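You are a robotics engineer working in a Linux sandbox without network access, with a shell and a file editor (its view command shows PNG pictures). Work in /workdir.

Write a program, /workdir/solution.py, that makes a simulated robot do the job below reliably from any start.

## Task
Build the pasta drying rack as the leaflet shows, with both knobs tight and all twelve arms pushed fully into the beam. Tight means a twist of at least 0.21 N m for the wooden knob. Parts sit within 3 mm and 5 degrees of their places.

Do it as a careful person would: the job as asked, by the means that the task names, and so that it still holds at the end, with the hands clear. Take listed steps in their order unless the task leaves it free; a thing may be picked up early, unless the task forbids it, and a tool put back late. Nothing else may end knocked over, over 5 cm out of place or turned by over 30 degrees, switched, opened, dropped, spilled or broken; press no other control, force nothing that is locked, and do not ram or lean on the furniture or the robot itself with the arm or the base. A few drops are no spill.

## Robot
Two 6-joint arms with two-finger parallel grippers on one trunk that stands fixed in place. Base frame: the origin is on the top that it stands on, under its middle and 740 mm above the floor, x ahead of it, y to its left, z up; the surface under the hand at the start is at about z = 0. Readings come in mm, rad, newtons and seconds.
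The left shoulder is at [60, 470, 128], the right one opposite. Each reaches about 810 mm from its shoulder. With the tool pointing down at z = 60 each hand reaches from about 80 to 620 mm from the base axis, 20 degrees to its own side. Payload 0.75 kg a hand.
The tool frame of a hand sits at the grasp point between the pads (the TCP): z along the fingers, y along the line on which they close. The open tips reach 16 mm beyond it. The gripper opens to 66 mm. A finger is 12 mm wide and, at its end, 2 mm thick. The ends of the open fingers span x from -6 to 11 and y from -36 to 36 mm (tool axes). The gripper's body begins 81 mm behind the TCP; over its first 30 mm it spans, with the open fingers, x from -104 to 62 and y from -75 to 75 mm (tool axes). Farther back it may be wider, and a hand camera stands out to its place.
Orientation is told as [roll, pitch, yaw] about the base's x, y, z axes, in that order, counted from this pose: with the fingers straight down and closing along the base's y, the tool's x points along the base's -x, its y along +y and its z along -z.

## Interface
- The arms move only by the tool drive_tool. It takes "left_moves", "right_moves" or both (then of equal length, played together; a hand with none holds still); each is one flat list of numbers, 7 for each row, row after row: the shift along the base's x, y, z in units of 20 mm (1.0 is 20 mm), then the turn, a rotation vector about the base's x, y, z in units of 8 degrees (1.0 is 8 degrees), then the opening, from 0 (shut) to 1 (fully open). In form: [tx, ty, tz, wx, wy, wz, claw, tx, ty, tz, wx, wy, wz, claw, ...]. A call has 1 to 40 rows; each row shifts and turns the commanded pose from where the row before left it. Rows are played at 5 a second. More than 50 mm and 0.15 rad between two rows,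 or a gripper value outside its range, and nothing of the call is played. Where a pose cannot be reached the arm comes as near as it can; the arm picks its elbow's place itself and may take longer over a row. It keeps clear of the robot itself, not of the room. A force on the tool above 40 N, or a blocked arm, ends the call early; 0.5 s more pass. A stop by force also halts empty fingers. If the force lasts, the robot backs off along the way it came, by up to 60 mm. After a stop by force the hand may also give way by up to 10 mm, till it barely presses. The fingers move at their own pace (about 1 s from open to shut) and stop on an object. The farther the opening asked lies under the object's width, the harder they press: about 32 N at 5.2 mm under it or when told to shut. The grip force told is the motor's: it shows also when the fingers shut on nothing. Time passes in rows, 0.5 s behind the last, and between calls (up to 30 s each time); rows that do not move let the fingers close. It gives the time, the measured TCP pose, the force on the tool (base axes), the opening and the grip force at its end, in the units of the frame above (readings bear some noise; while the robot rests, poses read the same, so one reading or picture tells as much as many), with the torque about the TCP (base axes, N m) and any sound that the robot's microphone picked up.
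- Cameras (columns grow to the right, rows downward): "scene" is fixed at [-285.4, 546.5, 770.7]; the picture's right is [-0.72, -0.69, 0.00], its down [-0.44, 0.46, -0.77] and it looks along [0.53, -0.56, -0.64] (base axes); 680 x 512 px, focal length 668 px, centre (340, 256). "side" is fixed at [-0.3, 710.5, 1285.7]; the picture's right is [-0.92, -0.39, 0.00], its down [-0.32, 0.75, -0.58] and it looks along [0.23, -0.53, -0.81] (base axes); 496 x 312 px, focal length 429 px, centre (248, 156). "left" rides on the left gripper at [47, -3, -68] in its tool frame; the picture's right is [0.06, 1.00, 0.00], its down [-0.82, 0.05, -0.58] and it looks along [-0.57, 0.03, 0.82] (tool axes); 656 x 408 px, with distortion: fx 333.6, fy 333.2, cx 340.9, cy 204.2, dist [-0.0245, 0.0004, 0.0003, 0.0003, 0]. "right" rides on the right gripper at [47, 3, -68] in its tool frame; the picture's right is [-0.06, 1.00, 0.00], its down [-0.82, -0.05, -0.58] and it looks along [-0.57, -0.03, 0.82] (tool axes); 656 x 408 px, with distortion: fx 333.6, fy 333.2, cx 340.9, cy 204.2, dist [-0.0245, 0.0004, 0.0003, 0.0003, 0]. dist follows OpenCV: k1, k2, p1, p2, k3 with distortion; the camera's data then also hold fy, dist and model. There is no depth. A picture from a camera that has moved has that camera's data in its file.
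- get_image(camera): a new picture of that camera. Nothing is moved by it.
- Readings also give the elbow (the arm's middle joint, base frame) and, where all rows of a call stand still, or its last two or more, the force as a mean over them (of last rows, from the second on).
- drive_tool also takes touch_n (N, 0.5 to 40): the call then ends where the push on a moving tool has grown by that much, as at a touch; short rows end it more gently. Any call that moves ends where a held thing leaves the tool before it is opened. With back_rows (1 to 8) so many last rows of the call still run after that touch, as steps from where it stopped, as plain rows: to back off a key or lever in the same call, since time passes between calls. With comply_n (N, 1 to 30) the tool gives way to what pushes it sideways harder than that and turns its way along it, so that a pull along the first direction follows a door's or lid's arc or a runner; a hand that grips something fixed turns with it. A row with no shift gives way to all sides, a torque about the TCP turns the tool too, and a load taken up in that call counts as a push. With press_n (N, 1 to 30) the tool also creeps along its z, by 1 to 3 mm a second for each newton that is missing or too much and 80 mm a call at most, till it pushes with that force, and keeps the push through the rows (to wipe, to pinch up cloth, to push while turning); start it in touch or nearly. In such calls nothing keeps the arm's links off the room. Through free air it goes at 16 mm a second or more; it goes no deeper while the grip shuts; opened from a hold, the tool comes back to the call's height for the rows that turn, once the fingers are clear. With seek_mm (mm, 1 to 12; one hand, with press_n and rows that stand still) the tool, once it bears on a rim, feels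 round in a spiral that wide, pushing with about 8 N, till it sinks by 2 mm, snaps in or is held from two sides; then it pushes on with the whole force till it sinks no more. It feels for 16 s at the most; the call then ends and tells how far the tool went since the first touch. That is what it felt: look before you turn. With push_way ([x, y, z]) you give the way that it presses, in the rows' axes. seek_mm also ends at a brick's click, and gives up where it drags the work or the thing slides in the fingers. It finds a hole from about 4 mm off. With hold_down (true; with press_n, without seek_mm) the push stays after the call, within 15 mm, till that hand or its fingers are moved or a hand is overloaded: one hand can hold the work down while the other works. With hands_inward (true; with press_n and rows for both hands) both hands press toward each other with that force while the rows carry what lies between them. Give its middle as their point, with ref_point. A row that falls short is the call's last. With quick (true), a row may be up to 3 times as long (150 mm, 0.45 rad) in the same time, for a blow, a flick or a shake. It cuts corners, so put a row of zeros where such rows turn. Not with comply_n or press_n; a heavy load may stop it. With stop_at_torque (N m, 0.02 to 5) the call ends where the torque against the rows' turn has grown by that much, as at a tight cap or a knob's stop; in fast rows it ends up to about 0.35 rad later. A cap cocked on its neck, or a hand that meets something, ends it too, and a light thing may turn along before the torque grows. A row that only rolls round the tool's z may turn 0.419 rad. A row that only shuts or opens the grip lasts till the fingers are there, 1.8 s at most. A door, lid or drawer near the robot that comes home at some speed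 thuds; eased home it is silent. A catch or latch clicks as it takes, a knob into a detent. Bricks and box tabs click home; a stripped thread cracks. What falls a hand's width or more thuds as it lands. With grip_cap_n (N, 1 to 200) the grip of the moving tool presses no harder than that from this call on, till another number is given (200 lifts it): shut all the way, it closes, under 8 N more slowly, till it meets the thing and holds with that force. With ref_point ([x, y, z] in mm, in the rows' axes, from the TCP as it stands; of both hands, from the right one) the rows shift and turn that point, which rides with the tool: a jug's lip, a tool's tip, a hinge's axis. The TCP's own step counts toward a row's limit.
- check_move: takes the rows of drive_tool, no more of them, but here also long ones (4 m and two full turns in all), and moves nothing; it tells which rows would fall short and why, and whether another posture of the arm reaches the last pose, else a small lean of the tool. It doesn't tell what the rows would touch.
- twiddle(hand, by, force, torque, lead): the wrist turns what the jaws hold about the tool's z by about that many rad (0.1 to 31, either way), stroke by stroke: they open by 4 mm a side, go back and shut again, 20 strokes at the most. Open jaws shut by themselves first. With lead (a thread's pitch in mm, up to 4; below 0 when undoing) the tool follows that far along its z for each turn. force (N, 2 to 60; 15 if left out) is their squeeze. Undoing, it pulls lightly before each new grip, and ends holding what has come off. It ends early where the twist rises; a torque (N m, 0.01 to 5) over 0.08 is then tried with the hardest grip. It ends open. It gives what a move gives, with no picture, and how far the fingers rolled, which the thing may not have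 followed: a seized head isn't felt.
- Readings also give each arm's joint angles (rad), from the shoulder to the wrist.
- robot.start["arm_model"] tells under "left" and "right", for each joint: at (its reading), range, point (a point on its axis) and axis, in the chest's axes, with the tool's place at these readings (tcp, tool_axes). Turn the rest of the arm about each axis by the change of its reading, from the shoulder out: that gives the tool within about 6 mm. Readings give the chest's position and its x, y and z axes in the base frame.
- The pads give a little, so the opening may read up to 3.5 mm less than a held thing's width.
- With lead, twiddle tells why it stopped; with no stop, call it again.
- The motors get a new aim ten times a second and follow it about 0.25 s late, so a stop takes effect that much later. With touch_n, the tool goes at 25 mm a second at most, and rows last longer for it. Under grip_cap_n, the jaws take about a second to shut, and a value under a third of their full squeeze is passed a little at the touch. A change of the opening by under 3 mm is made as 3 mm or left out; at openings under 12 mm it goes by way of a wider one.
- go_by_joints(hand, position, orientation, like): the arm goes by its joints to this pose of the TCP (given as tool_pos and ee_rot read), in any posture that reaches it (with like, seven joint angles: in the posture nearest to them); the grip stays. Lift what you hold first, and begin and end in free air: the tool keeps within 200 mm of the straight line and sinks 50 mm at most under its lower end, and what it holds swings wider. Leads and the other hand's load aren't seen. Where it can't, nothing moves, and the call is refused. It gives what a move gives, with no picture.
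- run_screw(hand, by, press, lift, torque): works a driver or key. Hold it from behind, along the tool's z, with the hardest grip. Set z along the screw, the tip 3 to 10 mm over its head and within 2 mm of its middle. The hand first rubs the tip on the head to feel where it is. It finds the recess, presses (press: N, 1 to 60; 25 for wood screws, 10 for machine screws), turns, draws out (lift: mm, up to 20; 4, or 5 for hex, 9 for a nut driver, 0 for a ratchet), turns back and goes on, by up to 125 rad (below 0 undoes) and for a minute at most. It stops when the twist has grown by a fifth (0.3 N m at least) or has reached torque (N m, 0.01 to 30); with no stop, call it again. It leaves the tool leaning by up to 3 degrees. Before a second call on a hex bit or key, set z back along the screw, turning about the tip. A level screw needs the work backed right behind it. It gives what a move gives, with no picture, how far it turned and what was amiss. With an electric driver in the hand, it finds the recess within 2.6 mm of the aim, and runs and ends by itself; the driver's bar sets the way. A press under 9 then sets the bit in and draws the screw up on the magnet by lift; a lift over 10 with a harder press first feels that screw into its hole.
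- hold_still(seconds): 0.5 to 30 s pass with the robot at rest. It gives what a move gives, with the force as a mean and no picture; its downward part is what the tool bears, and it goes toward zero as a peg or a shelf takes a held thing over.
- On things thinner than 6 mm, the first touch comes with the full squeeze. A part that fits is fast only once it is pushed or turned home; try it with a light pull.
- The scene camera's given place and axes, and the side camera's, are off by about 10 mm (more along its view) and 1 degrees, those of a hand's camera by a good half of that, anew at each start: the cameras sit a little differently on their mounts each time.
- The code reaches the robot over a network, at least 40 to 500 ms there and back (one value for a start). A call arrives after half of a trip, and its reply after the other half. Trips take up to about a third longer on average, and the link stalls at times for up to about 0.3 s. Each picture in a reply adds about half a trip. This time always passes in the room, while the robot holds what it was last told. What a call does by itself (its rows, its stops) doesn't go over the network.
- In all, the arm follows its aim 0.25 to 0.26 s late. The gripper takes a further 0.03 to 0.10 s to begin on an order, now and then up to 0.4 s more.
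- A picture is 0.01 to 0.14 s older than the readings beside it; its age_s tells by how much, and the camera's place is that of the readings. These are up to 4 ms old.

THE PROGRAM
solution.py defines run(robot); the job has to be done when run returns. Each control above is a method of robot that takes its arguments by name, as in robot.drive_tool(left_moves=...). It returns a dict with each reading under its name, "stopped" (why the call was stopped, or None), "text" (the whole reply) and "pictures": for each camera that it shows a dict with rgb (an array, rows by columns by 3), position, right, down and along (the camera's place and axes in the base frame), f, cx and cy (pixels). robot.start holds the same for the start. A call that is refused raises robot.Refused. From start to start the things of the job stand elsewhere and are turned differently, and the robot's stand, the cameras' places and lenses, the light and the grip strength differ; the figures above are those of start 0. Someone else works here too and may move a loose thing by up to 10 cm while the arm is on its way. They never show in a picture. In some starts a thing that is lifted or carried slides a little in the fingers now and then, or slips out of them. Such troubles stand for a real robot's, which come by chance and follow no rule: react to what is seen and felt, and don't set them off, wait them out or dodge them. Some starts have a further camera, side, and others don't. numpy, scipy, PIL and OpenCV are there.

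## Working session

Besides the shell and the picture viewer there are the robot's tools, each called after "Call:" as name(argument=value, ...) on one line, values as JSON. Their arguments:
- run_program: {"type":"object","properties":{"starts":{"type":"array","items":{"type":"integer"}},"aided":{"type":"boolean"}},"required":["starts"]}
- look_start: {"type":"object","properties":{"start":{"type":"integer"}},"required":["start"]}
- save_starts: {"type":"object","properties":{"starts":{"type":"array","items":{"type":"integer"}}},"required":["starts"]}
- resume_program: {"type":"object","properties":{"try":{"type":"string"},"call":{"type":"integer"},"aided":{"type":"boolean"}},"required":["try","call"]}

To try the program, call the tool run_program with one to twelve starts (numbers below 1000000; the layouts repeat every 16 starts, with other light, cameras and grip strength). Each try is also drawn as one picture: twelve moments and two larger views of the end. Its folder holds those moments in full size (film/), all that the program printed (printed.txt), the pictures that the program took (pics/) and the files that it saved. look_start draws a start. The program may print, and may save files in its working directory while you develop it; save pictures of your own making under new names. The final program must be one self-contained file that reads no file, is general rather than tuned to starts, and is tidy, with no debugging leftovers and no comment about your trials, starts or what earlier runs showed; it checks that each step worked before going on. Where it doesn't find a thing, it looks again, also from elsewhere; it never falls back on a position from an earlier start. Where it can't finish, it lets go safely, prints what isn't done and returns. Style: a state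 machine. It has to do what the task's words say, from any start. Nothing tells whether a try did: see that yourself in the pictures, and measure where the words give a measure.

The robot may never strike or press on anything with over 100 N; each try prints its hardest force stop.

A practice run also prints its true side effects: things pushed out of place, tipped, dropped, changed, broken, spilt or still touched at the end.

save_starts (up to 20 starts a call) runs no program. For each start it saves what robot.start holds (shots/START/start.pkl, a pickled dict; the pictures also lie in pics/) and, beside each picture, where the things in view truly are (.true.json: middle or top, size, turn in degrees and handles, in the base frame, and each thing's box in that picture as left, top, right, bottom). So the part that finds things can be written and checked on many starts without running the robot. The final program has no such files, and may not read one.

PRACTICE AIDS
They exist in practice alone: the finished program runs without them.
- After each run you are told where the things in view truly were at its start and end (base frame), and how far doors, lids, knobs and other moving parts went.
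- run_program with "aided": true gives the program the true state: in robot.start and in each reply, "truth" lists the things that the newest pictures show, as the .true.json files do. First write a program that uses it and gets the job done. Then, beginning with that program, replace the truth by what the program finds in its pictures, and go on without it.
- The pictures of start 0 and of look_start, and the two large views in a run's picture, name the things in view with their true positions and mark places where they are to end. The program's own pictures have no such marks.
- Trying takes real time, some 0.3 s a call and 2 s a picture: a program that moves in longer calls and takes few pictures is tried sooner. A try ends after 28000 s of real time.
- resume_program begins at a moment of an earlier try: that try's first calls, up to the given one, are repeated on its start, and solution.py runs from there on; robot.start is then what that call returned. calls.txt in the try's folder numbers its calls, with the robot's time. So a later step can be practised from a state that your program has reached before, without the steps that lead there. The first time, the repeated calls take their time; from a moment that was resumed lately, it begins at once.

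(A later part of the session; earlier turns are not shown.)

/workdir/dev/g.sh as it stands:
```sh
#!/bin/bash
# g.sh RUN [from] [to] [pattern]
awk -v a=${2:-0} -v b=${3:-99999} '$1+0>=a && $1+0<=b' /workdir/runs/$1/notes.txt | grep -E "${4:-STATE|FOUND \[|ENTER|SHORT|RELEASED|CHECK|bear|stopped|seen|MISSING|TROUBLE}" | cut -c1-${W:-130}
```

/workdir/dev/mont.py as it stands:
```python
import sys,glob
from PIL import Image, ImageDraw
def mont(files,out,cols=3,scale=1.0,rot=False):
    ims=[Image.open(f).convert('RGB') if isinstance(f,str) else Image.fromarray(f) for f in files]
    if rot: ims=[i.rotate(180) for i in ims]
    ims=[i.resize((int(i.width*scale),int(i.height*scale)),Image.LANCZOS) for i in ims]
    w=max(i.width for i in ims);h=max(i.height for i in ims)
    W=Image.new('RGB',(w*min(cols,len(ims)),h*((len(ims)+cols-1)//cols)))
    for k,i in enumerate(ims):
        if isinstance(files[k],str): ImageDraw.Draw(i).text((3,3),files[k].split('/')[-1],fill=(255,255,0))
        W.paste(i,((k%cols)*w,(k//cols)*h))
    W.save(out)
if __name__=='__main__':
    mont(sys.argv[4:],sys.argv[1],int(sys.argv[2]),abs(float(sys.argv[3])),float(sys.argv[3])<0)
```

View /workdir/tmp/a.png

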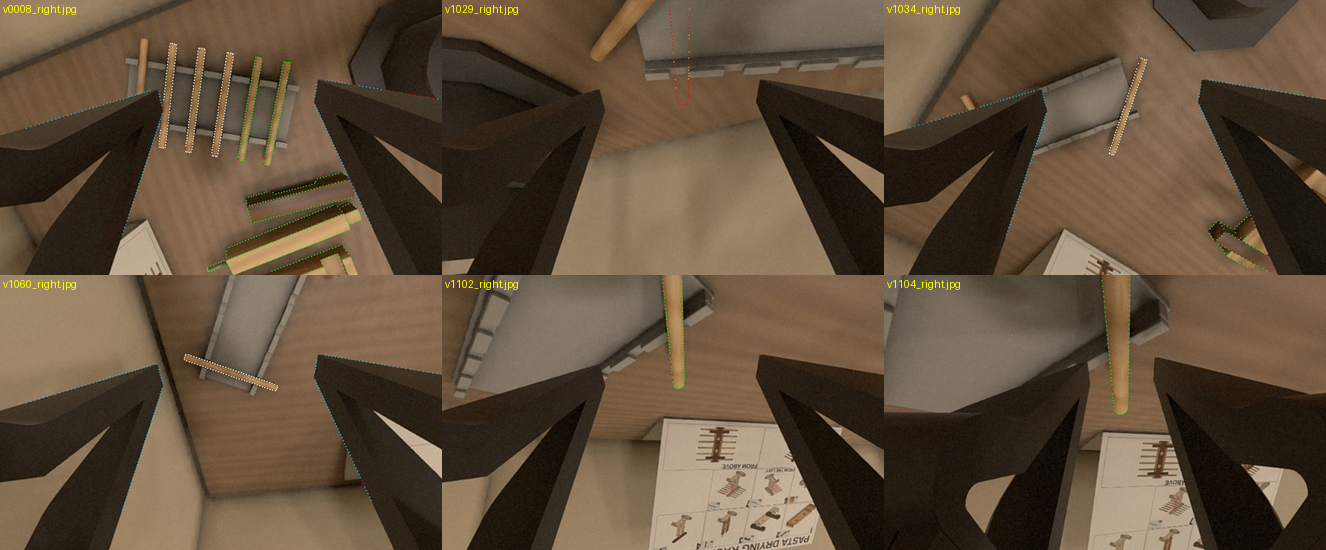

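```bash
cd /workdir; W=100 dev/g.sh 038_start25 0 1030 "follow right arm 16 " | tail -12; echo; for s in 17 18 19 20 21 22 25; do echo "== $s"; dev/g.sh 038_start$s 0 9999 "CHECK arm|STATE (fetch arm|mend arm|inspect)|slide" | awk '/fetch/{printf "\n%s #%s:", $1, $5} /slide/{last=$NF} /CHECK/{if (last!="") printf " d%s", last; last=""; printf " [%s%s]", ($4=="True"?"":"?"), $(NF-2)} /mend/{printf " m"} /inspect/{printf "\ninspect"}' | grep -E " m|inspect"; done
```

```text
46   follow right arm 16 n36 s1.00 ok  [0.0 -0.4 0.3 | -0.0 0.0 -0.0] chi 1
175   follow right arm 16 n33 s0.65 ok  [-1.8 1.5 1.5 | -0.0 0.1 -0.1] chi 10
177   follow right arm 16 n97 s0.49 NO  [-1.6 0.0 -0.0 | 0.0 0.1 -0.0] chi 4
179   follow right arm 16 n63 s0.65 ok  [-0.0 0.6 -0.6 | -0.0 -0.0 0.0] chi 2
853   follow right arm 16 n32 s0.67 ok  [-0.1 -0.4 -0.9 | -0.2 -0.1 0.1] chi 7
896   follow right arm 16 n55 s0.75 ok  [-0.2 -0.2 -0.5 | -0.1 0.0 0.0] chi 2
898   follow right arm 16 n37 s0.65 ok  [0.0 -0.1 0.2 | 0.0 0.1 -0.0] chi 2
939   follow right arm 16 n56 s0.57 NO  [-0.1 -0.2 -0.3 | -0.0 -0.0 0.1] chi 2
941   follow right arm 16 n60 s0.73 ok  [-0.2 -0.4 -0.8 | -0.1 -0.1 0.1] chi 5
982   follow right arm 16 n71 s0.50 NO  [-0.5 -0.3 0.5 | 0.0 0.1 0.0] chi 1
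984   follow right arm 16 n48 s0.54 NO  [-0.0 0.2 -0.1 | -0.0 0.0 -0.0] chi 0
1029   follow right arm 16 n67 s0.43 NO  [0.1 -1.9 0.0 | -0.1 0.0 0.3] chi 7

== 17
869 #13: d23.8 [1.5] m [3.2] m [3.2] m [2.7] m [2.6] m [2.6] m [2.8] m [2.7] m
== 18
1020 #18: d14.6 [0.0] [0.0] [10.7] [1.3] m [2.0] m [0.0] [-0.0] [1.2]
inspect [-0.1] [-0.5] [0.4] [-4.4] [1.6] m [1.9] m [1.3] [1.1] m [1.4] [0.2] [0.3] [0.8] [0.9] [0.6] [0.6]
inspect [-0.2] [0.2] [0.9] [0.7] [-2.6] [1.5] m [1.8] m [1.9] [-0.0] [-0.1] [0.8] [0.9] [0.4] [0.7]
inspect [0.5] [-0.5] [0.6] [0.6] [0.8] [1.3] [-0.2] [-0.3] [0.5] [1.0] m [-0.2] [0.3] [0.0] [0.0] [7.7] m [0.0] [1.0]
inspect [-0.1] [-0.3] [0.2] [-5.0] [0.7] [1.5] [-0.4] [-0.1] [0.2] [0.5] [0.6] [0.7]
== 19
959 #12: d16.4 [1.5] m [2.3] m [1.3]
inspect [0.1] [-0.4] [0.7] [0.7] [0.4] [1.3] [0.0] [0.4] [-0.1] [-0.3] [-0.9] [-0.1]
== 20
801 #14: d16.0 [1.1] m [-0.3]
inspect [0.3] [-0.1] [0.6] [0.7] [-1.3] [1.0] [0.0] [-0.3] [-0.2] [-0.2] [-0.3] [-0.1]
== 21
inspect [1.2] m [3.4] m [3.4] m [2.1] [-0.5] [0.0] [0.6] [0.9] [2.1] m [1.0] [1.4] m [1.6] m [1.5] [0.0] [0.0] [7.2] [0.9] [0.6] [0.3] [-0.5] [0.9]
inspect [3.9] m [3.4] m [3.1] m [3.0] m [3.3] m [3.2] m [2.9] m [2.7] m [3.0] m [3.7] m [3.4] m [2.9] m [1.8] [-0.4] [-0.2] [1.2] m [-0.3] [-0.6] [0.2] [0.9] [0.1] [-0.0] [0.1] [-0.4] [-1.2]
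inspect [2.8] m [1.9] [-0.5] [-0.3] [0.4] [0.4] [0.9] [1.6] [0.2] [-0.0] [0.2] [-0.2] [0.2]
inspect [2.1] [0.1] [-0.2] [-0.2] [0.3] [0.7] [1.2] [0.8] [0.9] [0.4] [-1.0] [-1.3]
== 22
906 #14: d19.5 [1.6] m [0.7]
inspect [-1.5] [-1.1] [0.7] [-0.5] [-1.0] [0.6] [1.1] m [0.6] [1.0] [0.6] [0.3] [0.5] [0.2]
inspect [0.4] [-0.5] [0.3] [-0.3] [-0.8] [0.8] [4.4] m [3.4] m [1.9] [1.0] [0.4] [0.5] [0.1] [0.2]
inspect [0.3] [0.4] [0.6] [-0.2] [0.1] [1.1] m [0.2] [0.3] [0.8] [0.1] [0.2] [-0.4] [0.0]
inspect [0.4] [0.4] [0.6] [0.5] [0.5] [0.8] [0.8] [0.4] [-0.1] [0.2] [-0.1] [0.2]
== 25
783 #12: d19.1 [1.1] m [1.2]
inspect [0.4] [0.5] [0.8] [0.7] [1.1] m [0.3] [0.1] [0.1] [0.5] [0.1] [0.2] [-0.3] [-0.1]
inspect [0.6] [0.2] [0.6] [0.8] [0.5] [0.7] [0.5] [0.4] [0.4] [-0.5] [-0.5] [-0.0]
```

```bash
cd /workdir; W=110 dev/g.sh 038_start21 1302 1322 "follow|CHECK"  | tail -12; W=110 dev/g.sh 038_start17 905 928 "follow|CHECK" | tail -9;  W=110 dev/g.sh 038_start18 1070 1300 "CHECK.*short (-[2-9]|7)"
```

```text
1320 CHECK arm True [0.6 0.2 -0.0 | -0.0 0.0 -0.7] short 0.6 +- 0.7
1322   follow right beam 19 n91 s0.90 ok  [-1.4 -0.6 -0.4 | -0.5 -0.1 -0.4] chi 10
1322   follow right arm 14 n115 s0.98 ok  [-0.2 1.2 -0.0 | -0.0 0.0 -0.2] chi 6
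1322   follow right post 27 n30 s0.82 ok  [-0.0 1.2 -0.0 | 0.0 0.1 -0.3] chi 7
1322   follow right arm 15 n100 s1.00 ok  [0.2 0.4 0.1 | -0.0 -0.1 -0.1] chi 2
1322   follow right arm 17 n95 s0.97 ok  [0.1 1.4 0.6 | -0.1 0.1 0.2] chi 13
1322   follow right post 11 n28 s0.96 ok  [-0.1 0.3 0.6 | 0.0 0.2 -0.1] chi 7
1322   follow right arm 13 n57 s0.97 ok  [-0.1 0.7 -0.5 | -0.0 0.1 0.3] chi 5
1322   follow right knob 28 n34 s0.90 ok  [-0.0 -0.4 -0.5 | 0.0 -0.0 0.0] chi 3
1322   follow right arm 29 n57 s0.98 ok  [-0.0 0.6 0.1 | 0.0 -0.0 0.5] chi 2
1322   follow right arm 16 n32 s1.00 ok  [-0.1 0.3 -0.1 | 0.0 -0.0 0.2] chi 1
1322 CHECK arm True [0.3 0.4 -0.0 | -0.0 0.0 -0.4] short 0.3 +- 0.7
921   follow left arm 24 n34 s0.78 ok  [-0.1 -0.8 0.1 | 0.0 -0.1 -0.7] chi 3
921   follow left knob 23 n37 s0.66 ok  [0.5 1.6 0.6 | -0.1 -0.2 0.3] chi 13
922   follow right post 12 n124 s0.71 ok  [0.0 0.4 0.6 | -0.2 0.1 -0.1] chi 2
922   follow right foot 14 n28 s1.00 NO  [8.4 -0.5 1.6 | -0.1 -0.4 -2.2] chi 33
928   follow right beam 11 n107 s0.85 ok  [1.9 6.8 0.8 | -1.3 0.5 -2.6] chi 22
928   follow right arm 21 n119 s0.98 ok  [2.1 0.1 -0.3 | 0.0 0.1 0.3] chi 3
928   follow right post 12 n35 s0.99 NO  [-0.1 3.4 1.5 | 0.1 0.6 -1.3] chi 31
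928   follow right knob 17 n57 s0.98 ok  [0.7 -1.1 0.9 | 0.3 0.2 -0.1] chi 9
928 CHECK arm True [1.5 -0.5 -0.1 | -0.0 0.1 0.3] short 1.5 +- 0.8
1113 CHECK arm True [-4.4 0.6 -0.2 | -0.0 0.2 1.1] short -4.4 +- 0.7
1172 CHECK arm True [-2.6 0.3 -0.1 | -0.0 0.2 3.5] short -2.6 +- 0.7
1245 CHECK arm True [7.7 -0.3 0.3 | -0.0 -0.0 -0.9] short 7.7 +- 0.9
1267 CHECK arm True [-5.0 0.6 -0.2 | -0.0 0.3 0.8] short -5.0 +- 0.7
```

```bash
cd /workdir; dev/g.sh 038_start21 1200 1340 "CHECK.*short 3" | cut -c1-80; dev/g.sh 038_start17 928 945 "CHECK" | cut -c1-80; n=$(dev/g.sh 038_start21 1200 1340 "CHECK.*short 3" | tail -1 | cut -d' ' -f1); python3 dev/mont.py tmp/a.png 2 0.75 runs/038_start21/v${n}_left.jpg runs/038_start17/v0933_right.jpg runs/038_start18/v1113_left.jpg runs/038_start18/v1245_right.jpg
```

```text
1248 CHECK arm True [3.4 0.1 -0.1 | -0.0 0.1 -0.1] short 3.4 +- 0.6
1257 CHECK arm True [3.4 0.5 -0.1 | 0.0 0.2 -4.0] short 3.4 +- 0.6
1329 CHECK arm True [3.9 0.6 -0.1 | 0.0 0.1 -3.8] short 3.9 +- 0.7
1334 CHECK arm True [3.4 0.6 -0.1 | 0.0 0.1 -3.7] short 3.4 +- 0.7
928 CHECK arm True [1.5 -0.5 -0.1 | -0.0 0.1 0.3] short 1.5 +- 0.8
933 CHECK arm True [3.2 -0.3 -0.0 | 0.0 -0.0 0.4] short 3.2 +- 1.1
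939 CHECK arm True [3.2 -0.4 -0.0 | 0.0 0.1 0.1] short 3.2 +- 0.8
945 CHECK arm True [2.7 -0.2 -0.1 | 0.0 0.0 0.3] short 2.7 +- 0.7
```

View /workdir/tmp/a.png

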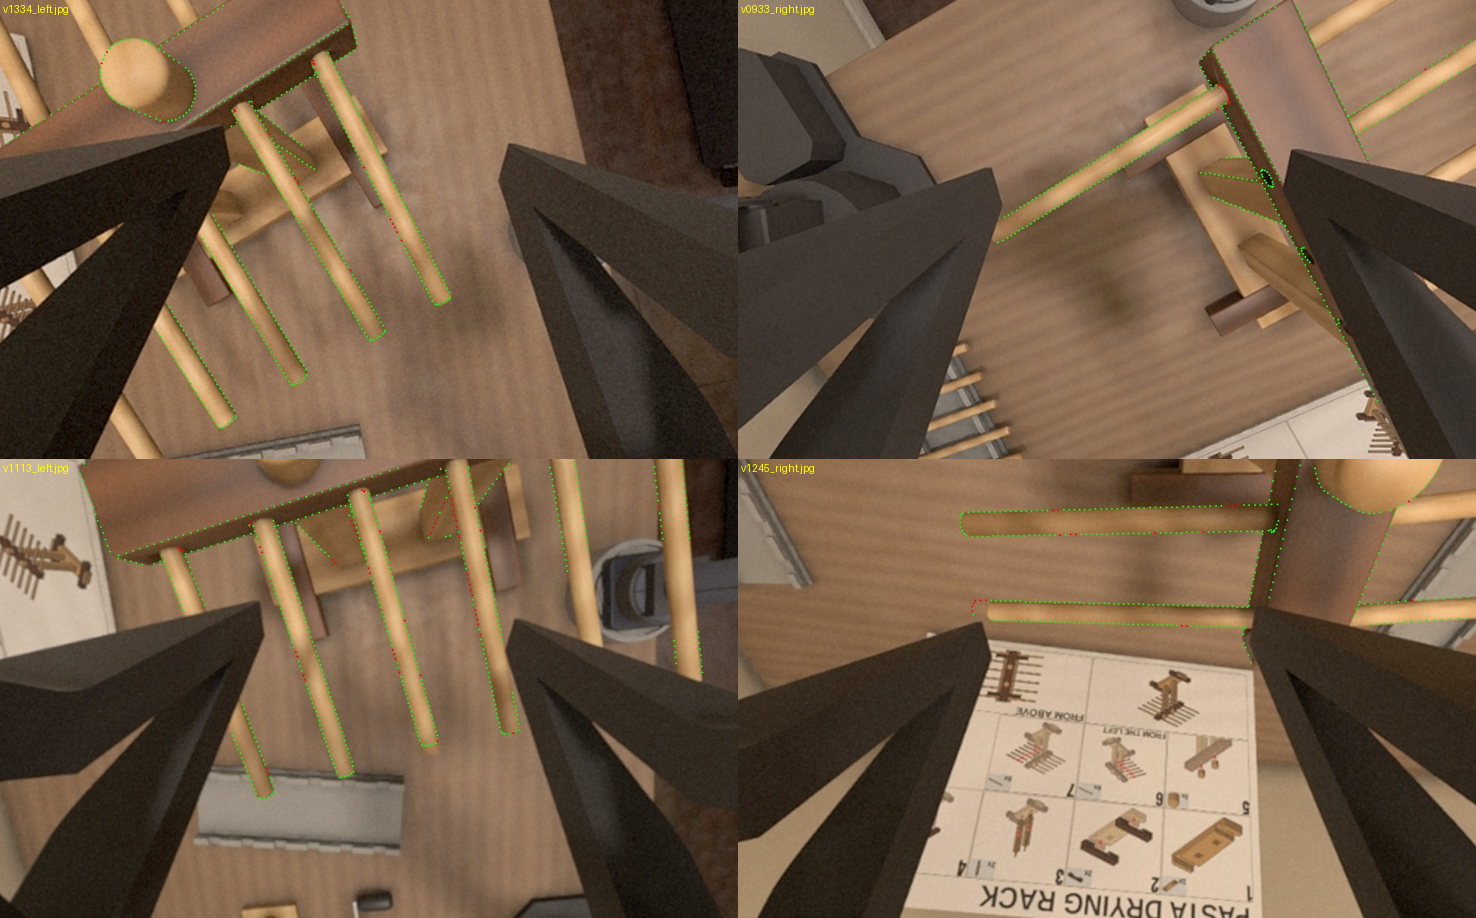

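```bash
cd /workdir; W=135 dev/g.sh 038_start25 143 172 "STATE|TROUBLE|ENTER|seen|follow.*post|drive_tool" | sed -e "s/drive_tool {'//" -e 's/M\[.*gap/gap/'; W=100 dev/g.sh 038_start19 60 260 "STATE (f|i|s)|TROUBLE|ENTER"; sed -n 95,245p src/c_match.py
```

```text
143 right_moves': 4} t256.5 p[422.9, -190.8, 137.8] F[-0.2, 2.2, 4.7] gap29.6 
144 right_moves': 1} t257.3 p[422.9, -190.9, 137.8] F[-3.2, 1.5, -3.0] gap29.6 
145 right_moves': 1} t258.4 p[422.5, -191.9, 137.5] F[-3.7, 0.3, -2.3] gap44.5 
146 right_moves': 5} t260.1 p[425.2, -227.5, 153.8] F[10.7, 3.6, -4.7] gap44.5 
146 STATE check post 2
147 left_moves': 4} t261.7 p[394.5, -111.5, 72.2] F[12.8, -19.8, -3.1] gap66.0 
148   follow left post 13 n125 s0.92 ok  [-0.6 -4.8 -1.2 | -1.2 0.6 -2.0] chi 4
148 STATE choose post 2
148 STATE fetch post 3
149 left_moves': 20} t267.0 p[314.0, 535.2, 310.0] F[7.2, 2.5, 4.8] gap66.0 
150 right_moves': 40} t276.0 p[365.6, -36.0, 145.4] F[-7.8, -9.0, -2.6] gap66.0 
151 right_moves': 3} t277.3 p[367.0, -66.2, 95.2] F[-11.9, -11.7, -3.4] gap66.0 
152   follow right post 12 n110 s0.79 ok WIDER [-9.4 -4.7 0.1 | 0.0 0.0 0.0] chi 5
153 right_moves': 5} t279.3 p[348.9, -73.0, 56.3] F[13.1, 15.2, -1.7] gap47.9 
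154   follow right post 12 n104 s0.75 ok  [-0.3 0.0 0.0 | 0.0 -0.0 0.2] chi 2
155 right_moves': 6} t281.6 p[342.4, -70.7, 28.0] F[1.1, 1.1, 4.7] gap47.9 
156 right_moves': 1} t282.4 p[344.2, -73.8, 24.4] F[8.4, 11.4, -1.6] gap47.9 
157 right_moves': 1} t283.3 p[341.9, -72.1, 24.7] F[1.5, 2.0, -6.3] gap47.9 
158 right_moves': 1} t284.4 p[343.5, -70.7, 30.2] F[4.0, 4.6, -6.2] gap47.9 
159 right_moves': 4} t285.8 p[343.8, -73.3, 26.6] F[-3.4, -4.0, 2.0] gap47.9 
160 right_moves': 1} t287.0 p[344.3, -73.7, 26.8] F[-7.5, -8.6, 1.4] gap29.6 
161 right_moves': 7} t289.1 p[344.6, -76.2, 82.1] F[1.2, 1.6, -8.5] gap29.6 
161 STATE insert post 3
162 right_moves': 34} t296.6 p[305.9, -169.4, 201.6] F[6.0, 3.3, 7.2] gap30.9 
163 left_moves': 20} t301.7 p[301.0, -109.2, 65.0] F[-6.0, 9.8, 3.3] gap66.0 
164   follow left post 13 n132 s0.55 NO  [-0.1 -1.7 -0.2 | 0.9 0.3 -0.4] chi 10
164   follow left post 12 n89 s0.19 NO  [0.1 0.5 0.7 | 0.0 -0.1 0.1] chi 1
165   follow right post 13 n29 s0.97 ok  [0.5 -1.1 -0.4 | 0.5 0.1 -0.5] chi 4
165   follow right post 12 n63 s0.67 ok  [0.8 -0.5 -1.9 | -0.1 -3.4 -0.3] chi 20
165   seen [14.3 -10.6 45.3 | -16.1 7.1 0.9]
166 right_moves': 6} t304.5 p[305.9, -171.0, 178.2] F[-7.3, -1.6, 25.0] gap33.7 
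167   follow left post 13 n118 s0.62 ok  [-0.0 -0.7 -0.2 | 0.8 0.3 0.1] chi 13
167   follow left post 12 n108 s0.42 NO  [-0.1 0.1 -0.1 | -0.2 -0.0 0.0] chi 1
168   follow right post 12 n66 s0.58 NO  [0.0 -0.2 -0.9 | -0.3 -0.4 0.3] chi 21
168   seen [6.1 -3.7 20.3 | -13.1 10.2 0.6]
168 TROUBLE the post is not where it should be
168 STATE recover post 3
169 left_moves': 20} t310.2 p[310.1, 533.9, 308.1] F[6.6, 0.8, 3.8] gap66.0 
170 right_moves': 1} t311.1 p[305.5, -171.0, 176.4] F[-7.3, -0.8, 23.6] gap33.7 
171 right_moves': 18} t315.3 p[319.6, -447.1, 306.3] F[2.5, 0.9, -6.0] gap29.6 
172 right_moves': 15} t319.2 p[387.0, -277.7, 245.7] F[-7.0, -1.0, -1.6] gap66.0 heard: thud
64 STATE fetch foot 1
73 STATE insert foot 1
91 ENTER foot [-0.4 -1.2 -0.2 | 0.3 0.1 -1.6]
107 ENTER foot [0.4 -0.5 -0.2 | 0.4 -0.1 -0.4]
123 ENTER foot [-3.9 -0.2 -0.8 | -0.6 0.2 -0.6]
139 ENTER foot [-3.4 -0.3 -0.9 | -0.5 0.4 -1.1]
156 ENTER foot [1.2 -0.9 0.7 | 0.8 -0.6 -0.9]
173 ENTER foot [1.2 -0.5 0.7 | 0.6 -0.5 -0.5]
176 TROUBLE the foot does not go in
189 STATE fetch foot 1
197 STATE insert foot 1
216 ENTER foot [0.5 0.3 -2.5 | 0.2 -0.3 -0.3]
216 STATE fasten foot 1
228 STATE fetch post 2
236 STATE insert post 2
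251 ENTER post [-0.3 -0.2 -6.4 | -0.9 -0.6 -1.2]
251 STATE fasten post 2
        along, start = rays @ axis + 1e-9, (eye - a) @ axis
        across, offset = rays - along[:, None] * axis, eye - a - start * axis
        qa, qb = (across ** 2).sum(1) + 1e-9, across @ offset
        root = np.sqrt(np.maximum(qb ** 2 - qa * (offset @ offset - (radius - slack) ** 2), 0))
        t0, t1 = (slack - start) / along, (norm(b - a) - slack - start) / along
        enter = np.maximum((-qb - root) / qa, np.minimum(t0, t1))
        leave = np.minimum((-qb + root) / qa, np.maximum(t0, t1))
        out |= (enter < leave) & (enter < 1) & (leave > 0)
    return out


def outline_points(shape, eye, f, spacing=4.0):
    """Points on the edges that face the eye: places, tangents, dark sides and edge numbers."""
    groups = []

    def straight(a, b, dark):
        ra, rb = norm(a - eye), norm(b - eye)
        count = min(int(norm((a - eye) / ra - (b - eye) / rb) * f / spacing), 70)
        if count >= 1:
            t = (np.arange(count) + 1) / (count + 1)
            t = t * ra / (t * ra + (1 - t) * rb)
            groups.append((a + t[:, None] * (b - a), np.tile(unit(b - a), (count, 1)), np.tile(dark, (count, 1))))

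    for a, b, n1, n2, dark in shape.lines:
        if max(n1 @ (eye - a), n2 @ (eye - a)) >= 0:
            straight(a, b, dark)
    for a, b, ra, rb in shape.cones:
        axis = unit(b - a)
        height = (eye - a) @ axis
        toward = eye - a - height * axis
        lean = (ra + (rb - ra) * height / norm(b - a)) / max(norm(toward), 1e-6)
        if abs(lean) < 1:
            for s in (-1, 1):
                out = lean * unit(toward) + s * np.sqrt(1 - lean ** 2) * skew(axis) @ unit(toward)
                straight(a + ra * out, b + rb * out, np.zeros(3))
    for centre, axis, radius, slopes, hole in shape.rings:
        if hole and axis @ unit(eye - centre) < 0.2:
            continue
        count = int(np.clip(2 * np.pi * radius * f / norm(eye - centre) / 3, 8, 48))
        angle = np.arange(count) * 2 * np.pi / count
        u = unit(skew(axis) @ [0.6, 0.5, 0.62])
        out = np.outer(np.cos(angle), u) + np.outer(np.sin(angle), skew(axis) @ u)
        one, two = (np.cos(s) * (out @ (eye - centre) - radius) + np.sin(s) * axis @ (eye - centre) > 0 for s in slopes)
        out = out[one | two if slopes[1] - slopes[0] > 1 else one ^ two]   # a blunt edge shows only in the outline
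        groups.append((centre + radius * out, out @ skew(axis).T, -out * hole))
    if not groups:
        return np.zeros((0, 3)), np.zeros((0, 3)), np.zeros((0, 3)), np.zeros(0, int)
    points, tangents, dark = (np.concatenate(part) for part in zip(*groups))
    return points, tangents, dark, np.repeat(np.arange(len(groups)), [len(g[0]) for g in groups])


class Outline:
    """The visible edge points of a shape at pose T in a camera's axes, and how they move with T."""

    def __init__(self, view, shape, T, others=()):
        eye = inv(T)[:3, 3]
        points, tangents, dark, edge = outline_points(shape, eye, view.f)
        seen = apply(T, points)
        keep = (seen[:, 2] > 25) & view.shows(view.project(seen)) & ~blocked(shape, eye, points)
        for other, back in others:
            keep[keep] = ~blocked(other, back[:3, 3], apply(back, seen[keep]), 0.2)
        self.points, self.edge, seen = points[keep], edge[keep], seen[keep]
        self.count = len(seen)
        self.pixels = view.project(seen)
        self.bias = np.hypot(0.22, 0.13 * view.f / seen[:, 2])   # pixels by which a whole edge may show amiss
        lens = np.zeros((self.count, 2, 3))
        lens[:, 0, 0] = lens[:, 1, 1] = view.f / seen[:, 2]
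        lens[:, :, 2] = -view.f * seen[:, :2] / seen[:, 2:] ** 2
        lens = lens @ T[:3, :3]
        self.motion = np.concatenate([lens, np.cross(self.points[:, None], lens)], 2)
        along = np.einsum('nij,nj->ni', lens, tangents[keep])
        self.normals = along[:, ::-1] * [-1, 1] / np.maximum(norm(along, axis=1, keepdims=True), 1e-9)
        self.polarity = np.sign(np.einsum('ni,nij,nj->n', self.normals, lens, dark[keep]))
        self.jacobian = np.einsum('ni,nij->nj', self.normals, self.motion)


class Fit:
    """A fitted pose T, with the measurement `rows @ xi = values` about it."""

    def __init__(self, T, rows=None, values=None, count=0, support=0.0, score=-np.inf):
        self.T, self.rows, self.values = T, rows, values
        self.count, self.support, self.score = count, support, score


def root(covariance):
    values, vectors = np.linalg.eigh(covariance)
    return vectors * np.sqrt(np.maximum(values, 1e-14))


def search(view, shape, T, covariance, others, rng, keep=3):
    """The best distinct poses of an annealed random search within the covariance."""
    outline = Outline(view, shape, T, others)
    if outline.count < 8:
        return []
    pick = rng.permutation(outline.count)[:220]
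    scale = root(covariance)
    motion = (outline.motion[pick] @ scale).reshape(-1, 6)
    _, sizes, axes = np.linalg.svd(motion / np.sqrt(len(pick)), full_matrices=False)
    if sizes[0] < 1.0:
        return []
    scale, motion = scale @ axes.T, (motion @ axes.T).astype(np.float32)
    normals = outline.normals[pick]
    bins = np.round(np.arctan2(normals[:, 1], normals[:, 0]) / np.pi * View.BINS).astype(int) % View.BINS
    origin = (outline.pixels[pick] + 0.5).astype(np.float32)
    tries = rng.normal(size=(3000 if sizes[0] > 8 else 800, 6)) * np.where(sizes > 1, 1.3, 0.5)
    for reach in [r for r in (12, 6, 6, 3, 3, 1, 1) if r <= max(sizes[0], 3)]:
        pixels = (origin + (tries.astype(np.float32) @ motion.T).reshape(len(tries), -1, 2)).astype(np.int32)
        votes = view.edge_map(reach)[bins, np.clip(pixels[..., 1], 0, view.h - 1),
                                     np.clip(pixels[..., 0], 0, view.w - 1)].mean(1)
        ranked = tries[np.argsort(0.004 * (tries ** 2).sum(1) - votes)[:300]]
        best = []
        while len(ranked) and len(best) < 10:
            best.append(ranked[0])
            ranked = ranked[norm((ranked - ranked[0]) * sizes, axis=1) > max(reach, 3)]
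        jitter = rng.normal(size=(len(best), 70, 6)) * np.minimum(0.5 * reach / sizes, 0.5)
        jitter[:, 0] = 0
        tries = (np.array(best)[:, None] + jitter).reshape(-1, 6)
    return [T @ step(scale @ z) for z in best[:keep]]


def refine(view, shape, start, expected, covariance, others):
    """Draws the shape's edges onto the picture's, from a pose within a few pixels."""
    T, pull = start, np.linalg.inv(covariance)
    for reach, widths in ((7, (3.0, 2.2, 1.6)), (4, (1.5, 1.1, 0.9)), (3, (0.8, 0.7, 0.7))):
        outline = Outline(view, shape, T, others)
        if outline.count < 8:
            return Fit(T)
        places, strengths = view.edges_near(outline.pixels, outline.normals, outline.polarity, reach)
        J, xi, prior = outline.jacobian, np.zeros(6), between(T, expected)
        for width in widths:
            votes = strengths ** 2 * np.exp(-0.5 * ((places - (J @ xi)[:, None]) / width) ** 2)
            total = votes.sum(1)
            aim, trust = (votes * places).sum(1) / (total + 1e-12), total / (total + 0.1)
            shared = np.bincount(outline.edge, trust)[outline.edge]
            weight = trust / (0.45 ** 2 + outline.bias ** 2 * shared)
            xi = np.linalg.solve(J.T @ (weight[:, None] * J) + pull, J.T @ (weight * aim) + pull @ prior)
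        T = T @ step(xi)
    hit = (strengths * np.exp(-0.5 * (places - (J @ xi)[:, None]) ** 2 / (0.9 + 2 * outline.bias[:, None] ** 2))).max(1)
    support = float(np.minimum(hit / 0.5, 1).mean())
    off = between(expected, T)
    fit = Fit(T, np.sqrt(weight)[:, None] * J, np.sqrt(weight) * (aim - J @ xi), outline.count, support,
              (support + hit.mean() - 0.6) * outline.count / (outline.count + 25) - 0.006 * off @ pull @ off)
    fit.outline, fit.residual, fit.trust, fit.hit = outline, aim - J @ xi, trust, hit  # dev
    return fit


def match(view, shape, expected, covariance, others=()):
    """The pose of a shape in a camera's axes that suits both the picture and the expectation."""
    starts = search(view, shape, expected, covariance, others, np.random.default_rng(0))
    fits = [refine(view, shape, start, expected, covariance, others) for start in starts + [expected]]
    return max(fits, key=lambda fit: fit.score)
```

```bash
cd /workdir/runs/038_start25; python3 ../../dev/mont.py /workdir/tmp/a.png 3 0.5 v0152_right.jpg v0154_right.jpg v0164_left.jpg v0165_right.jpg v0167_left.jpg v0168_right.jpg; cd ../038_start19; ls v00[7-9]* v010* | tr '\n' ' '; python3 ../../dev/mont.py /workdir/tmp/b.png 3 0.5 v0076_*.jpg v0077_*.jpg v0090_*.jpg v0091_*.jpg v0106_* v0107_*
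```

```text
v0076_left.jpg v0077_right.jpg v0079_left.jpg v0080_right.jpg v0090_left.jpg v0091_right.jpg v0093_left.jpg v0094_right.jpg v0096_left.jpg v0097_right.jpg v0106_left.jpg v0107_right.jpg v0109_left.jpg 
```

View /workdir/tmp/a.png

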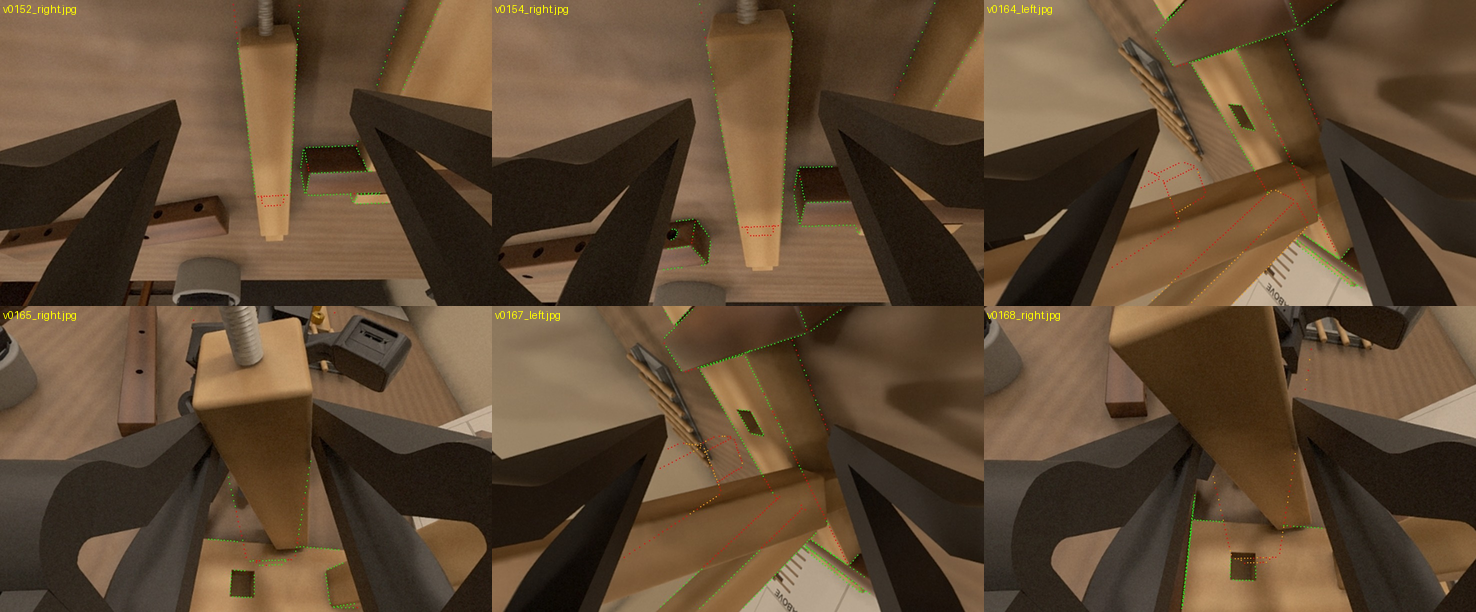

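View /workdir/tmp/b.png

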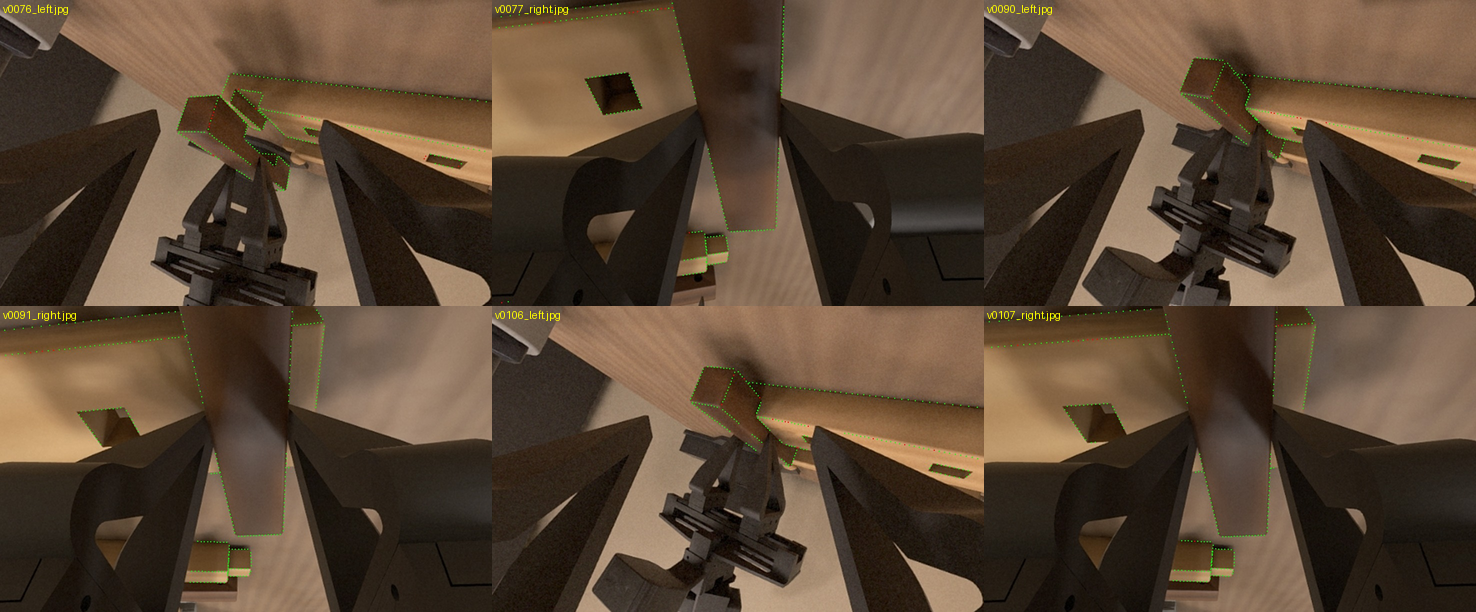

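```bash
cd /workdir; W=135 dev/g.sh 038_start19 78 107 "ENTER|seen|bear" | sed 's/  */ /g'; echo;  W=135 dev/g.sh 038_start19 203 218 "ENTER|seen|bear" | sed 's/  */ /g'; for k in foot post beam knob arm; do echo $k; for s in 16 17 18 19 20 21 22 23 24 25 27; do grep "ENTER $k" runs/038_start$s/notes.txt | awk '{printf "%s ", $6}'; printf "| "; done; echo; done
```

```text
80 seen [-5.4 5.6 16.0 | -5.3 12.1 -0.1]
82 bear [-4 5 6] (-5, 12, 0) (0, 0, 0) [-2.7 4.6 6.5 | -5.0 12.2 0.0]
83 bear [-4. -1.5 6. ] (-5, 12, 0) (0, 0, 0) [-3.9 -0.5 6.8 | -5.0 12.2 0.2]
84 bear [-4. -1.5 -2.5] (0, 12, 0) (0, 0, 0) [-3.2 -1.7 -1.9 | 0.2 12.0 0.0]
85 bear [ 2.5 -1. -2.5] (0, 12, 0) (0.2, 0, 0) [-0.1 0.1 -2.6 | 0.3 12.2 0.4]
86 bear [ 3. -1. -2.5] (-1, 0, 0) (0.2, 0, -0.5) [3.4 -0.8 0.1 | -0.9 -0.2 0.2]
87 bear [ 1.5 0. -3. ] (0, 0, 2) (0, 0, -1) [1.8 0.0 0.7 | 0.1 -0.3 2.1]
88 bear [ 1 0 -3] (0, 0, -2) (0, 0, -1) [4.0 -1.4 0.7 | 0.3 -0.6 -1.7]
89 bear [ 0.5 0. -5. ] (0, 0, 0) (0, 0, -3) [4.2 -1.0 0.0 | 0.5 -0.1 -1.5]
91 seen [-0.4 -1.2 -0.2 | 0.3 0.1 -1.6]
91 ENTER foot [-0.4 -1.2 -0.2 | 0.3 0.1 -1.6]
92 bear [-0.4 -1.2 20.1] (0, 0, 0) (0, 0, 0) [0.3 -2.1 19.4 | -0.1 -0.1 0.1]
94 seen [1.4 0.1 19.2 | -0.1 0.1 -0.7]
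97 seen [-4.7 4.4 16.3 | -5.0 12.0 0.2]
98 bear [-4 5 6] (-5, 12, 0) (0, 0, 0) [-4.5 4.9 6.7 | -4.7 12.2 -0.1]
99 bear [-4. -1.5 6. ] (-5, 12, 0) (0, 0, 0) [-4.5 0.1 7.0 | -5.0 12.0 -0.2]
100 bear [-4. -1.5 -2.5] (0, 12, 0) (0, 0, 0) [-4.1 -0.9 -1.3 | -0.2 11.9 0.1]
101 bear [ 2.5 -1. -2.5] (0, 12, 0) (0.2, 0, 0) [-1.1 -0.4 -2.5 | 0.2 12.0 0.1]
102 bear [ 3. -1. -2.5] (-1, 0, 0) (0.2, 0, -0.5) [3.0 -0.4 0.1 | -0.7 -0.1 0.1]
103 bear [ 1.5 0. -3. ] (0, 0, 2) (0, 0, -1) [3.0 -0.3 -0.1 | 0.1 -0.2 1.5]
104 bear [ 1 0 -3] (0, 0, -2) (0, 0, -1) [3.0 -0.3 0.1 | 0.0 -0.7 -1.1]
105 bear [ 0.5 0. -5. ] (0, 0, 0) (0, 0, -3) [3.2 -0.2 -0.2 | 0.4 -0.4 -0.9]
107 seen [0.4 -0.5 -0.2 | 0.4 -0.1 -0.4]
107 ENTER foot [0.4 -0.5 -0.2 | 0.4 -0.1 -0.4]

204 seen [-5.5 4.7 15.9 | -5.0 11.9 0.2]
207 bear [-4 5 6] (-5, 12, 0) (0, 0, 0) [-3.4 6.1 8.5 | -4.6 11.9 -0.4]
208 bear [-4. -1.5 6. ] (-5, 12, 0) (0, 0, 0) [-3.8 -0.3 8.7 | -4.7 12.0 -0.3]
209 bear [-4. -1.5 -2.5] (0, 12, 0) (0, 0, 0) [-4.1 -0.4 -0.4 | 0.1 11.8 -0.0]
210 bear [ 2.5 -1. -2.5] (0, 12, 0) (0.2, 0, 0) [0.1 -0.4 -1.8 | 0.3 11.9 -0.0]
211 bear [ 3. -1. -2.5] (-1, 0, 0) (0.2, 0, -0.5) [2.0 0.1 -1.1 | -0.9 0.1 -0.1]
212 bear [ 1.5 0. -3. ] (0, 0, 2) (0, 0, -1) [1.4 0.5 -1.5 | 0.1 0.1 0.6]
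213 bear [ 1 0 -3] (0, 0, -2) (0, 0, -1) [1.9 0.5 -1.4 | -0.0 -0.6 -0.9]
214 bear [ 0.5 0. -5. ] (0, 0, 0) (0, 0, -3) [1.2 0.3 -2.3 | 0.2 -0.4 -0.4]
216 seen [0.5 0.3 -2.5 | 0.2 -0.3 -0.3]
216 ENTER foot [0.5 0.3 -2.5 | 0.2 -0.3 -0.3]
foot
-2.8 0.5 -2.0 | -4.0 -5.8 | -5.6 -1.8 | -4.3 -0.2 -0.2 -0.8 -0.9 0.7 0.7 -2.5 | -2.0 -3.0 | -4.1 -3.1 | -5.0 -3.8 | -3.6 -1.8 | -4.5 -4.6 | -2.9 -2.5 | -5.4 -4.2 | 
post
-5.7 -4.6 | 0.9 -7.6 -4.3 | -4.5 -4.9 | -6.4 -8.2 | -4.8 -5.0 | -8.5 -5.3 | -6.4 -4.3 | -5.8 -11.3 | -1.3 -5.3 | -5.5 -8.2 | -5.1 -5.0 -7.5 | 
beam
-5.5 -5.0 -6.5 | -7.3 -6.4 | -5.5 | -7.3 | -7.4 -4.8 | -6.1 | -2.6 -5.8 -5.8 | | | -5.0 | -3.4 -5.5 | 
knob
-4.1 | -4.1 -4.7 | 0.1 -0.0 -6.4 -5.6 | -5.1 -4.6 | -5.3 -5.3 | -0.9 -0.4 -5.1 -6.8 | -5.5 -5.3 | | | -6.4 -5.4 | -6.8 | 
arm
| -4.8 -6.2 -5.9 -5.7 -2.4 -3.1 -2.4 | -6.0 -6.2 -5.6 -5.8 -5.7 -7.4 -5.4 -6.3 -5.5 -6.0 -8.8 -4.5 | -5.6 -5.4 -4.7 -3.3 -4.0 -4.5 -4.1 -2.4 -5.8 -4.8 -2.1 -8.7 -5.9 -8.1 -7.0 | -5.5 -4.0 -5.1 -3.6 -4.1 -2.7 0.4 -8.2 -1.4 -4.2 -7.8 -1.9 -3.7 -5.9 | -5.1 -9.9 -4.3 -8.6 -4.7 -4.0 -6.9 -6.6 -6.8 -4.3 -14.3 -9.2 | -5.0 -3.9 -2.2 -3.3 -2.5 -5.1 -0.7 -5.9 -5.2 -4.3 -4.4 -5.5 -7.3 | | | -6.1 -5.5 -5.5 -5.6 -6.4 -1.3 -7.1 -3.6 -3.6 -7.3 -6.4 -5.4 -2.4 | | 
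```

```bash
cd /workdir; cp -r src tmp/src_038; sed -n 1,84p src/c_match.py; cat src/e_belief.py | grep -A1 -E "^class|def " | grep -v "^--" | head -50
```

```text
from b_shapes import *  # dev


# ---------------------------------------------------------------- fitting shapes to pictures

class View:
    """A picture freed of lens distortion, with maps of its edges."""

    BINS = 8

    def __init__(self, picture):
        self.f = float(picture['f'])
        self.centre = np.array([picture['cx'], picture['cy']], float) - 0.5
        rgb = np.ascontiguousarray(picture['rgb'], dtype=np.uint8)
        self.h, self.w = rgb.shape[:2]
        if picture.get('dist') is not None:
            ideal = np.array([[self.f, 0, self.centre[0]], [0, self.f, self.centre[1]], [0, 0, 1]])
            real = ideal.copy()
            real[1, 1] = picture.get('fy', self.f)
            maps = cv2.initUndistortRectifyMap(real, np.array(picture['dist'], float), None, ideal,
                                               (self.w, self.h), cv2.CV_32FC1)
            rgb = cv2.remap(rgb, *maps, cv2.INTER_CUBIC, borderMode=cv2.BORDER_REPLICATE)
        self.rgb = rgb
        self.given = pose(Rotation.from_matrix(
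            np.array([picture['right'], picture['down'], picture['along']], float).T).as_matrix(), picture['position'])
        self.smooth = cv2.GaussianBlur(rgb.astype(np.float32), (0, 0), 0.7)
        self.floor = 0.2 * float(np.percentile(self.smooth[::4, ::4], 80)) + 2
        self.hidden = np.zeros((self.h, self.w), bool)
        self.maps = {}

    def project(self, points):
        return points[..., :2] / np.maximum(points[..., 2:], 1.0) * self.f + self.centre

    def rays(self, pixels):
        pixels = np.asarray(pixels, float)
        return np.concatenate([(pixels - self.centre) / self.f, np.ones(pixels.shape[:-1] + (1,))], -1)

    def shows(self, pixels, border=4):
        u, v = np.round(pixels).astype(int).T
        inside = (u >= border) & (u < self.w - border) & (v >= border) & (v < self.h - border)
        return inside & ~self.hidden[np.clip(v, 0, self.h - 1), np.clip(u, 0, self.w - 1)]

    def colours(self, pixels):
        flat = pixels.reshape(len(pixels), -1, 2).astype(np.float32)
        found = cv2.remap(self.smooth, flat, None, cv2.INTER_CUBIC, borderMode=cv2.BORDER_REPLICATE)
        return found.reshape(pixels.shape[:-1] + (3,))

    def edge_map(self, reach):
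        """For each edge direction, how strong an edge lies within about `reach` pixels."""
        if not self.maps:
            tone = np.log(cv2.GaussianBlur(self.smooth, (0, 0), 0.8) + self.floor)
            gx, gy = (cv2.Sobel(tone, cv2.CV_32F, *d, scale=1 / 8) for d in ((1, 0), (0, 1)))
            xx, yy, xy = (gx * gx).mean(2), (gy * gy).mean(2), (gx * gy).mean(2)
            power = np.hypot(xx - yy, 2 * xy) + 1e-12
            strength = power / (power + 0.02 ** 2) * np.sqrt(power / cv2.dilate(power, np.ones((3, 3))))
            strength[self.hidden] = 0
            cos2, sin2 = (xx - yy) / power, 2 * xy / power
            self.maps[0] = [(strength * np.maximum(cos2 * np.cos(a) + sin2 * np.sin(a), 0) ** 4).astype(np.float32)
                            for a in np.arange(self.BINS) * 2 * np.pi / self.BINS]
        if reach not in self.maps:
            kernel = np.ones((reach // 2 * 2 + 1,) * 2)
            stack = np.array([cv2.GaussianBlur(cv2.dilate(m, kernel), (0, 0), 0.5 * reach) for m in self.maps[0]])
            stack[:, self.hidden] = stack[:, [0, -1], :] = stack[:, :, [0, -1]] = 0.3
            self.maps[reach] = stack
        return self.maps[reach]

    def edges_near(self, pixels, normals, polarity, reach):
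        """Offsets along the normals, and strengths, of the edges that cross them."""
        offsets = np.arange(-reach - 1, reach + 1.01, 0.5)
        tangents = normals[:, ::-1] * [1, -1]
        grid = (pixels[:, None, None] + offsets[None, :, None, None] * normals[:, None, None]
                + np.array([-1.4, 0, 1.4])[None, None, :, None] * tangents[:, None, None])
        profile = self.colours(grid).mean(2)
        slope = profile[:, 2:] - profile[:, :-2]
        size = np.sqrt((slope ** 2).mean(2))
        size[slope.sum(2) * polarity[:, None] > 0] = 0
        before, here, after = size[:, :-2], size[:, 1:-1], size[:, 2:]
        place = offsets[2:-2] + 0.25 * (after - before) / np.maximum(2 * here - before - after, 1e-6)
        contrast = ((slope[:, 1:-1] / (profile[:, 2:-2] + self.floor)) ** 2).mean(2)
        peak = (here > before) & (here >= after)
        return np.where(peak, place, 99.0), peak * contrast / (contrast + 0.025 ** 2)


def blocked(shape, eye, points, slack=0.6):
class Node:
    """An estimated pose, given in the axes of its parent (or of the base frame)."""
    def __init__(self, T, parent=None):
        self.T, self.parent, self.index = T, parent, None
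    def motion(self):
        return np.eye(6)
    def nudge(self, xi):
        self.T = self.T @ step(xi)
    def world(self):
        return self.T if self.parent is None else self.parent.world @ self.T
    def place(self):
        return self.world[:3, 3]
class Linkage(Node):
    """An arm from shoulder to tool. What is estimated is how far its joint readings are off."""
    def __init__(self, parent):
        super().__init__(np.eye(4), parent)
    def read(self, q):
        self.q, self.T = q, fk(q + self.offsets)
    def motion(self):
        return jacobian(self.q + self.offsets)
    def nudge(self, xi):
        self.offsets = self.offsets + xi
class Belief:
    """One Kalman filter over a tree of poses: arms, cameras and parts."""
    def __init__(self):
        self.nodes, self.P = [], np.zeros((0, 0))
    def add(self, node, covariance):
        node.index = slice(len(self.P), len(self.P) + 6)
    def loosen(self, node, covariance):
        self.P[node.index, node.index] += covariance
    def fade(self, node, keep, covariance):
        """Forgets part of what is known of a node, towards the given covariance."""
    def reset(self, node, T, covariance, parent=None):
        node.T, node.parent = T, parent
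    def locate(self, node):
        """A node's pose in the base frame, and how it moves with the state."""
    def relative(self, origin, node):
        (A, JA), (B, JB) = self.locate(origin), self.locate(node)
    def predict(self, origin, node):
        T, J = self.relative(origin, node)
    def attach(self, node, parent):
        """From now on the node rides with another parent."""
    def innovation(self, origin, node, fit, noise):
        T, J = self.relative(origin, node)
    def surprise(self, origin, node, fit, noise):
        """The squared Mahalanobis distance of a measurement from what is expected."""
    def measure(self, origin, node, fit, noise):
        H, miss, S = self.innovation(origin, node, fit, noise)
    def tell(self, origin, node, T, covariance):
        """Takes in that the node is at pose T from the origin."""
```

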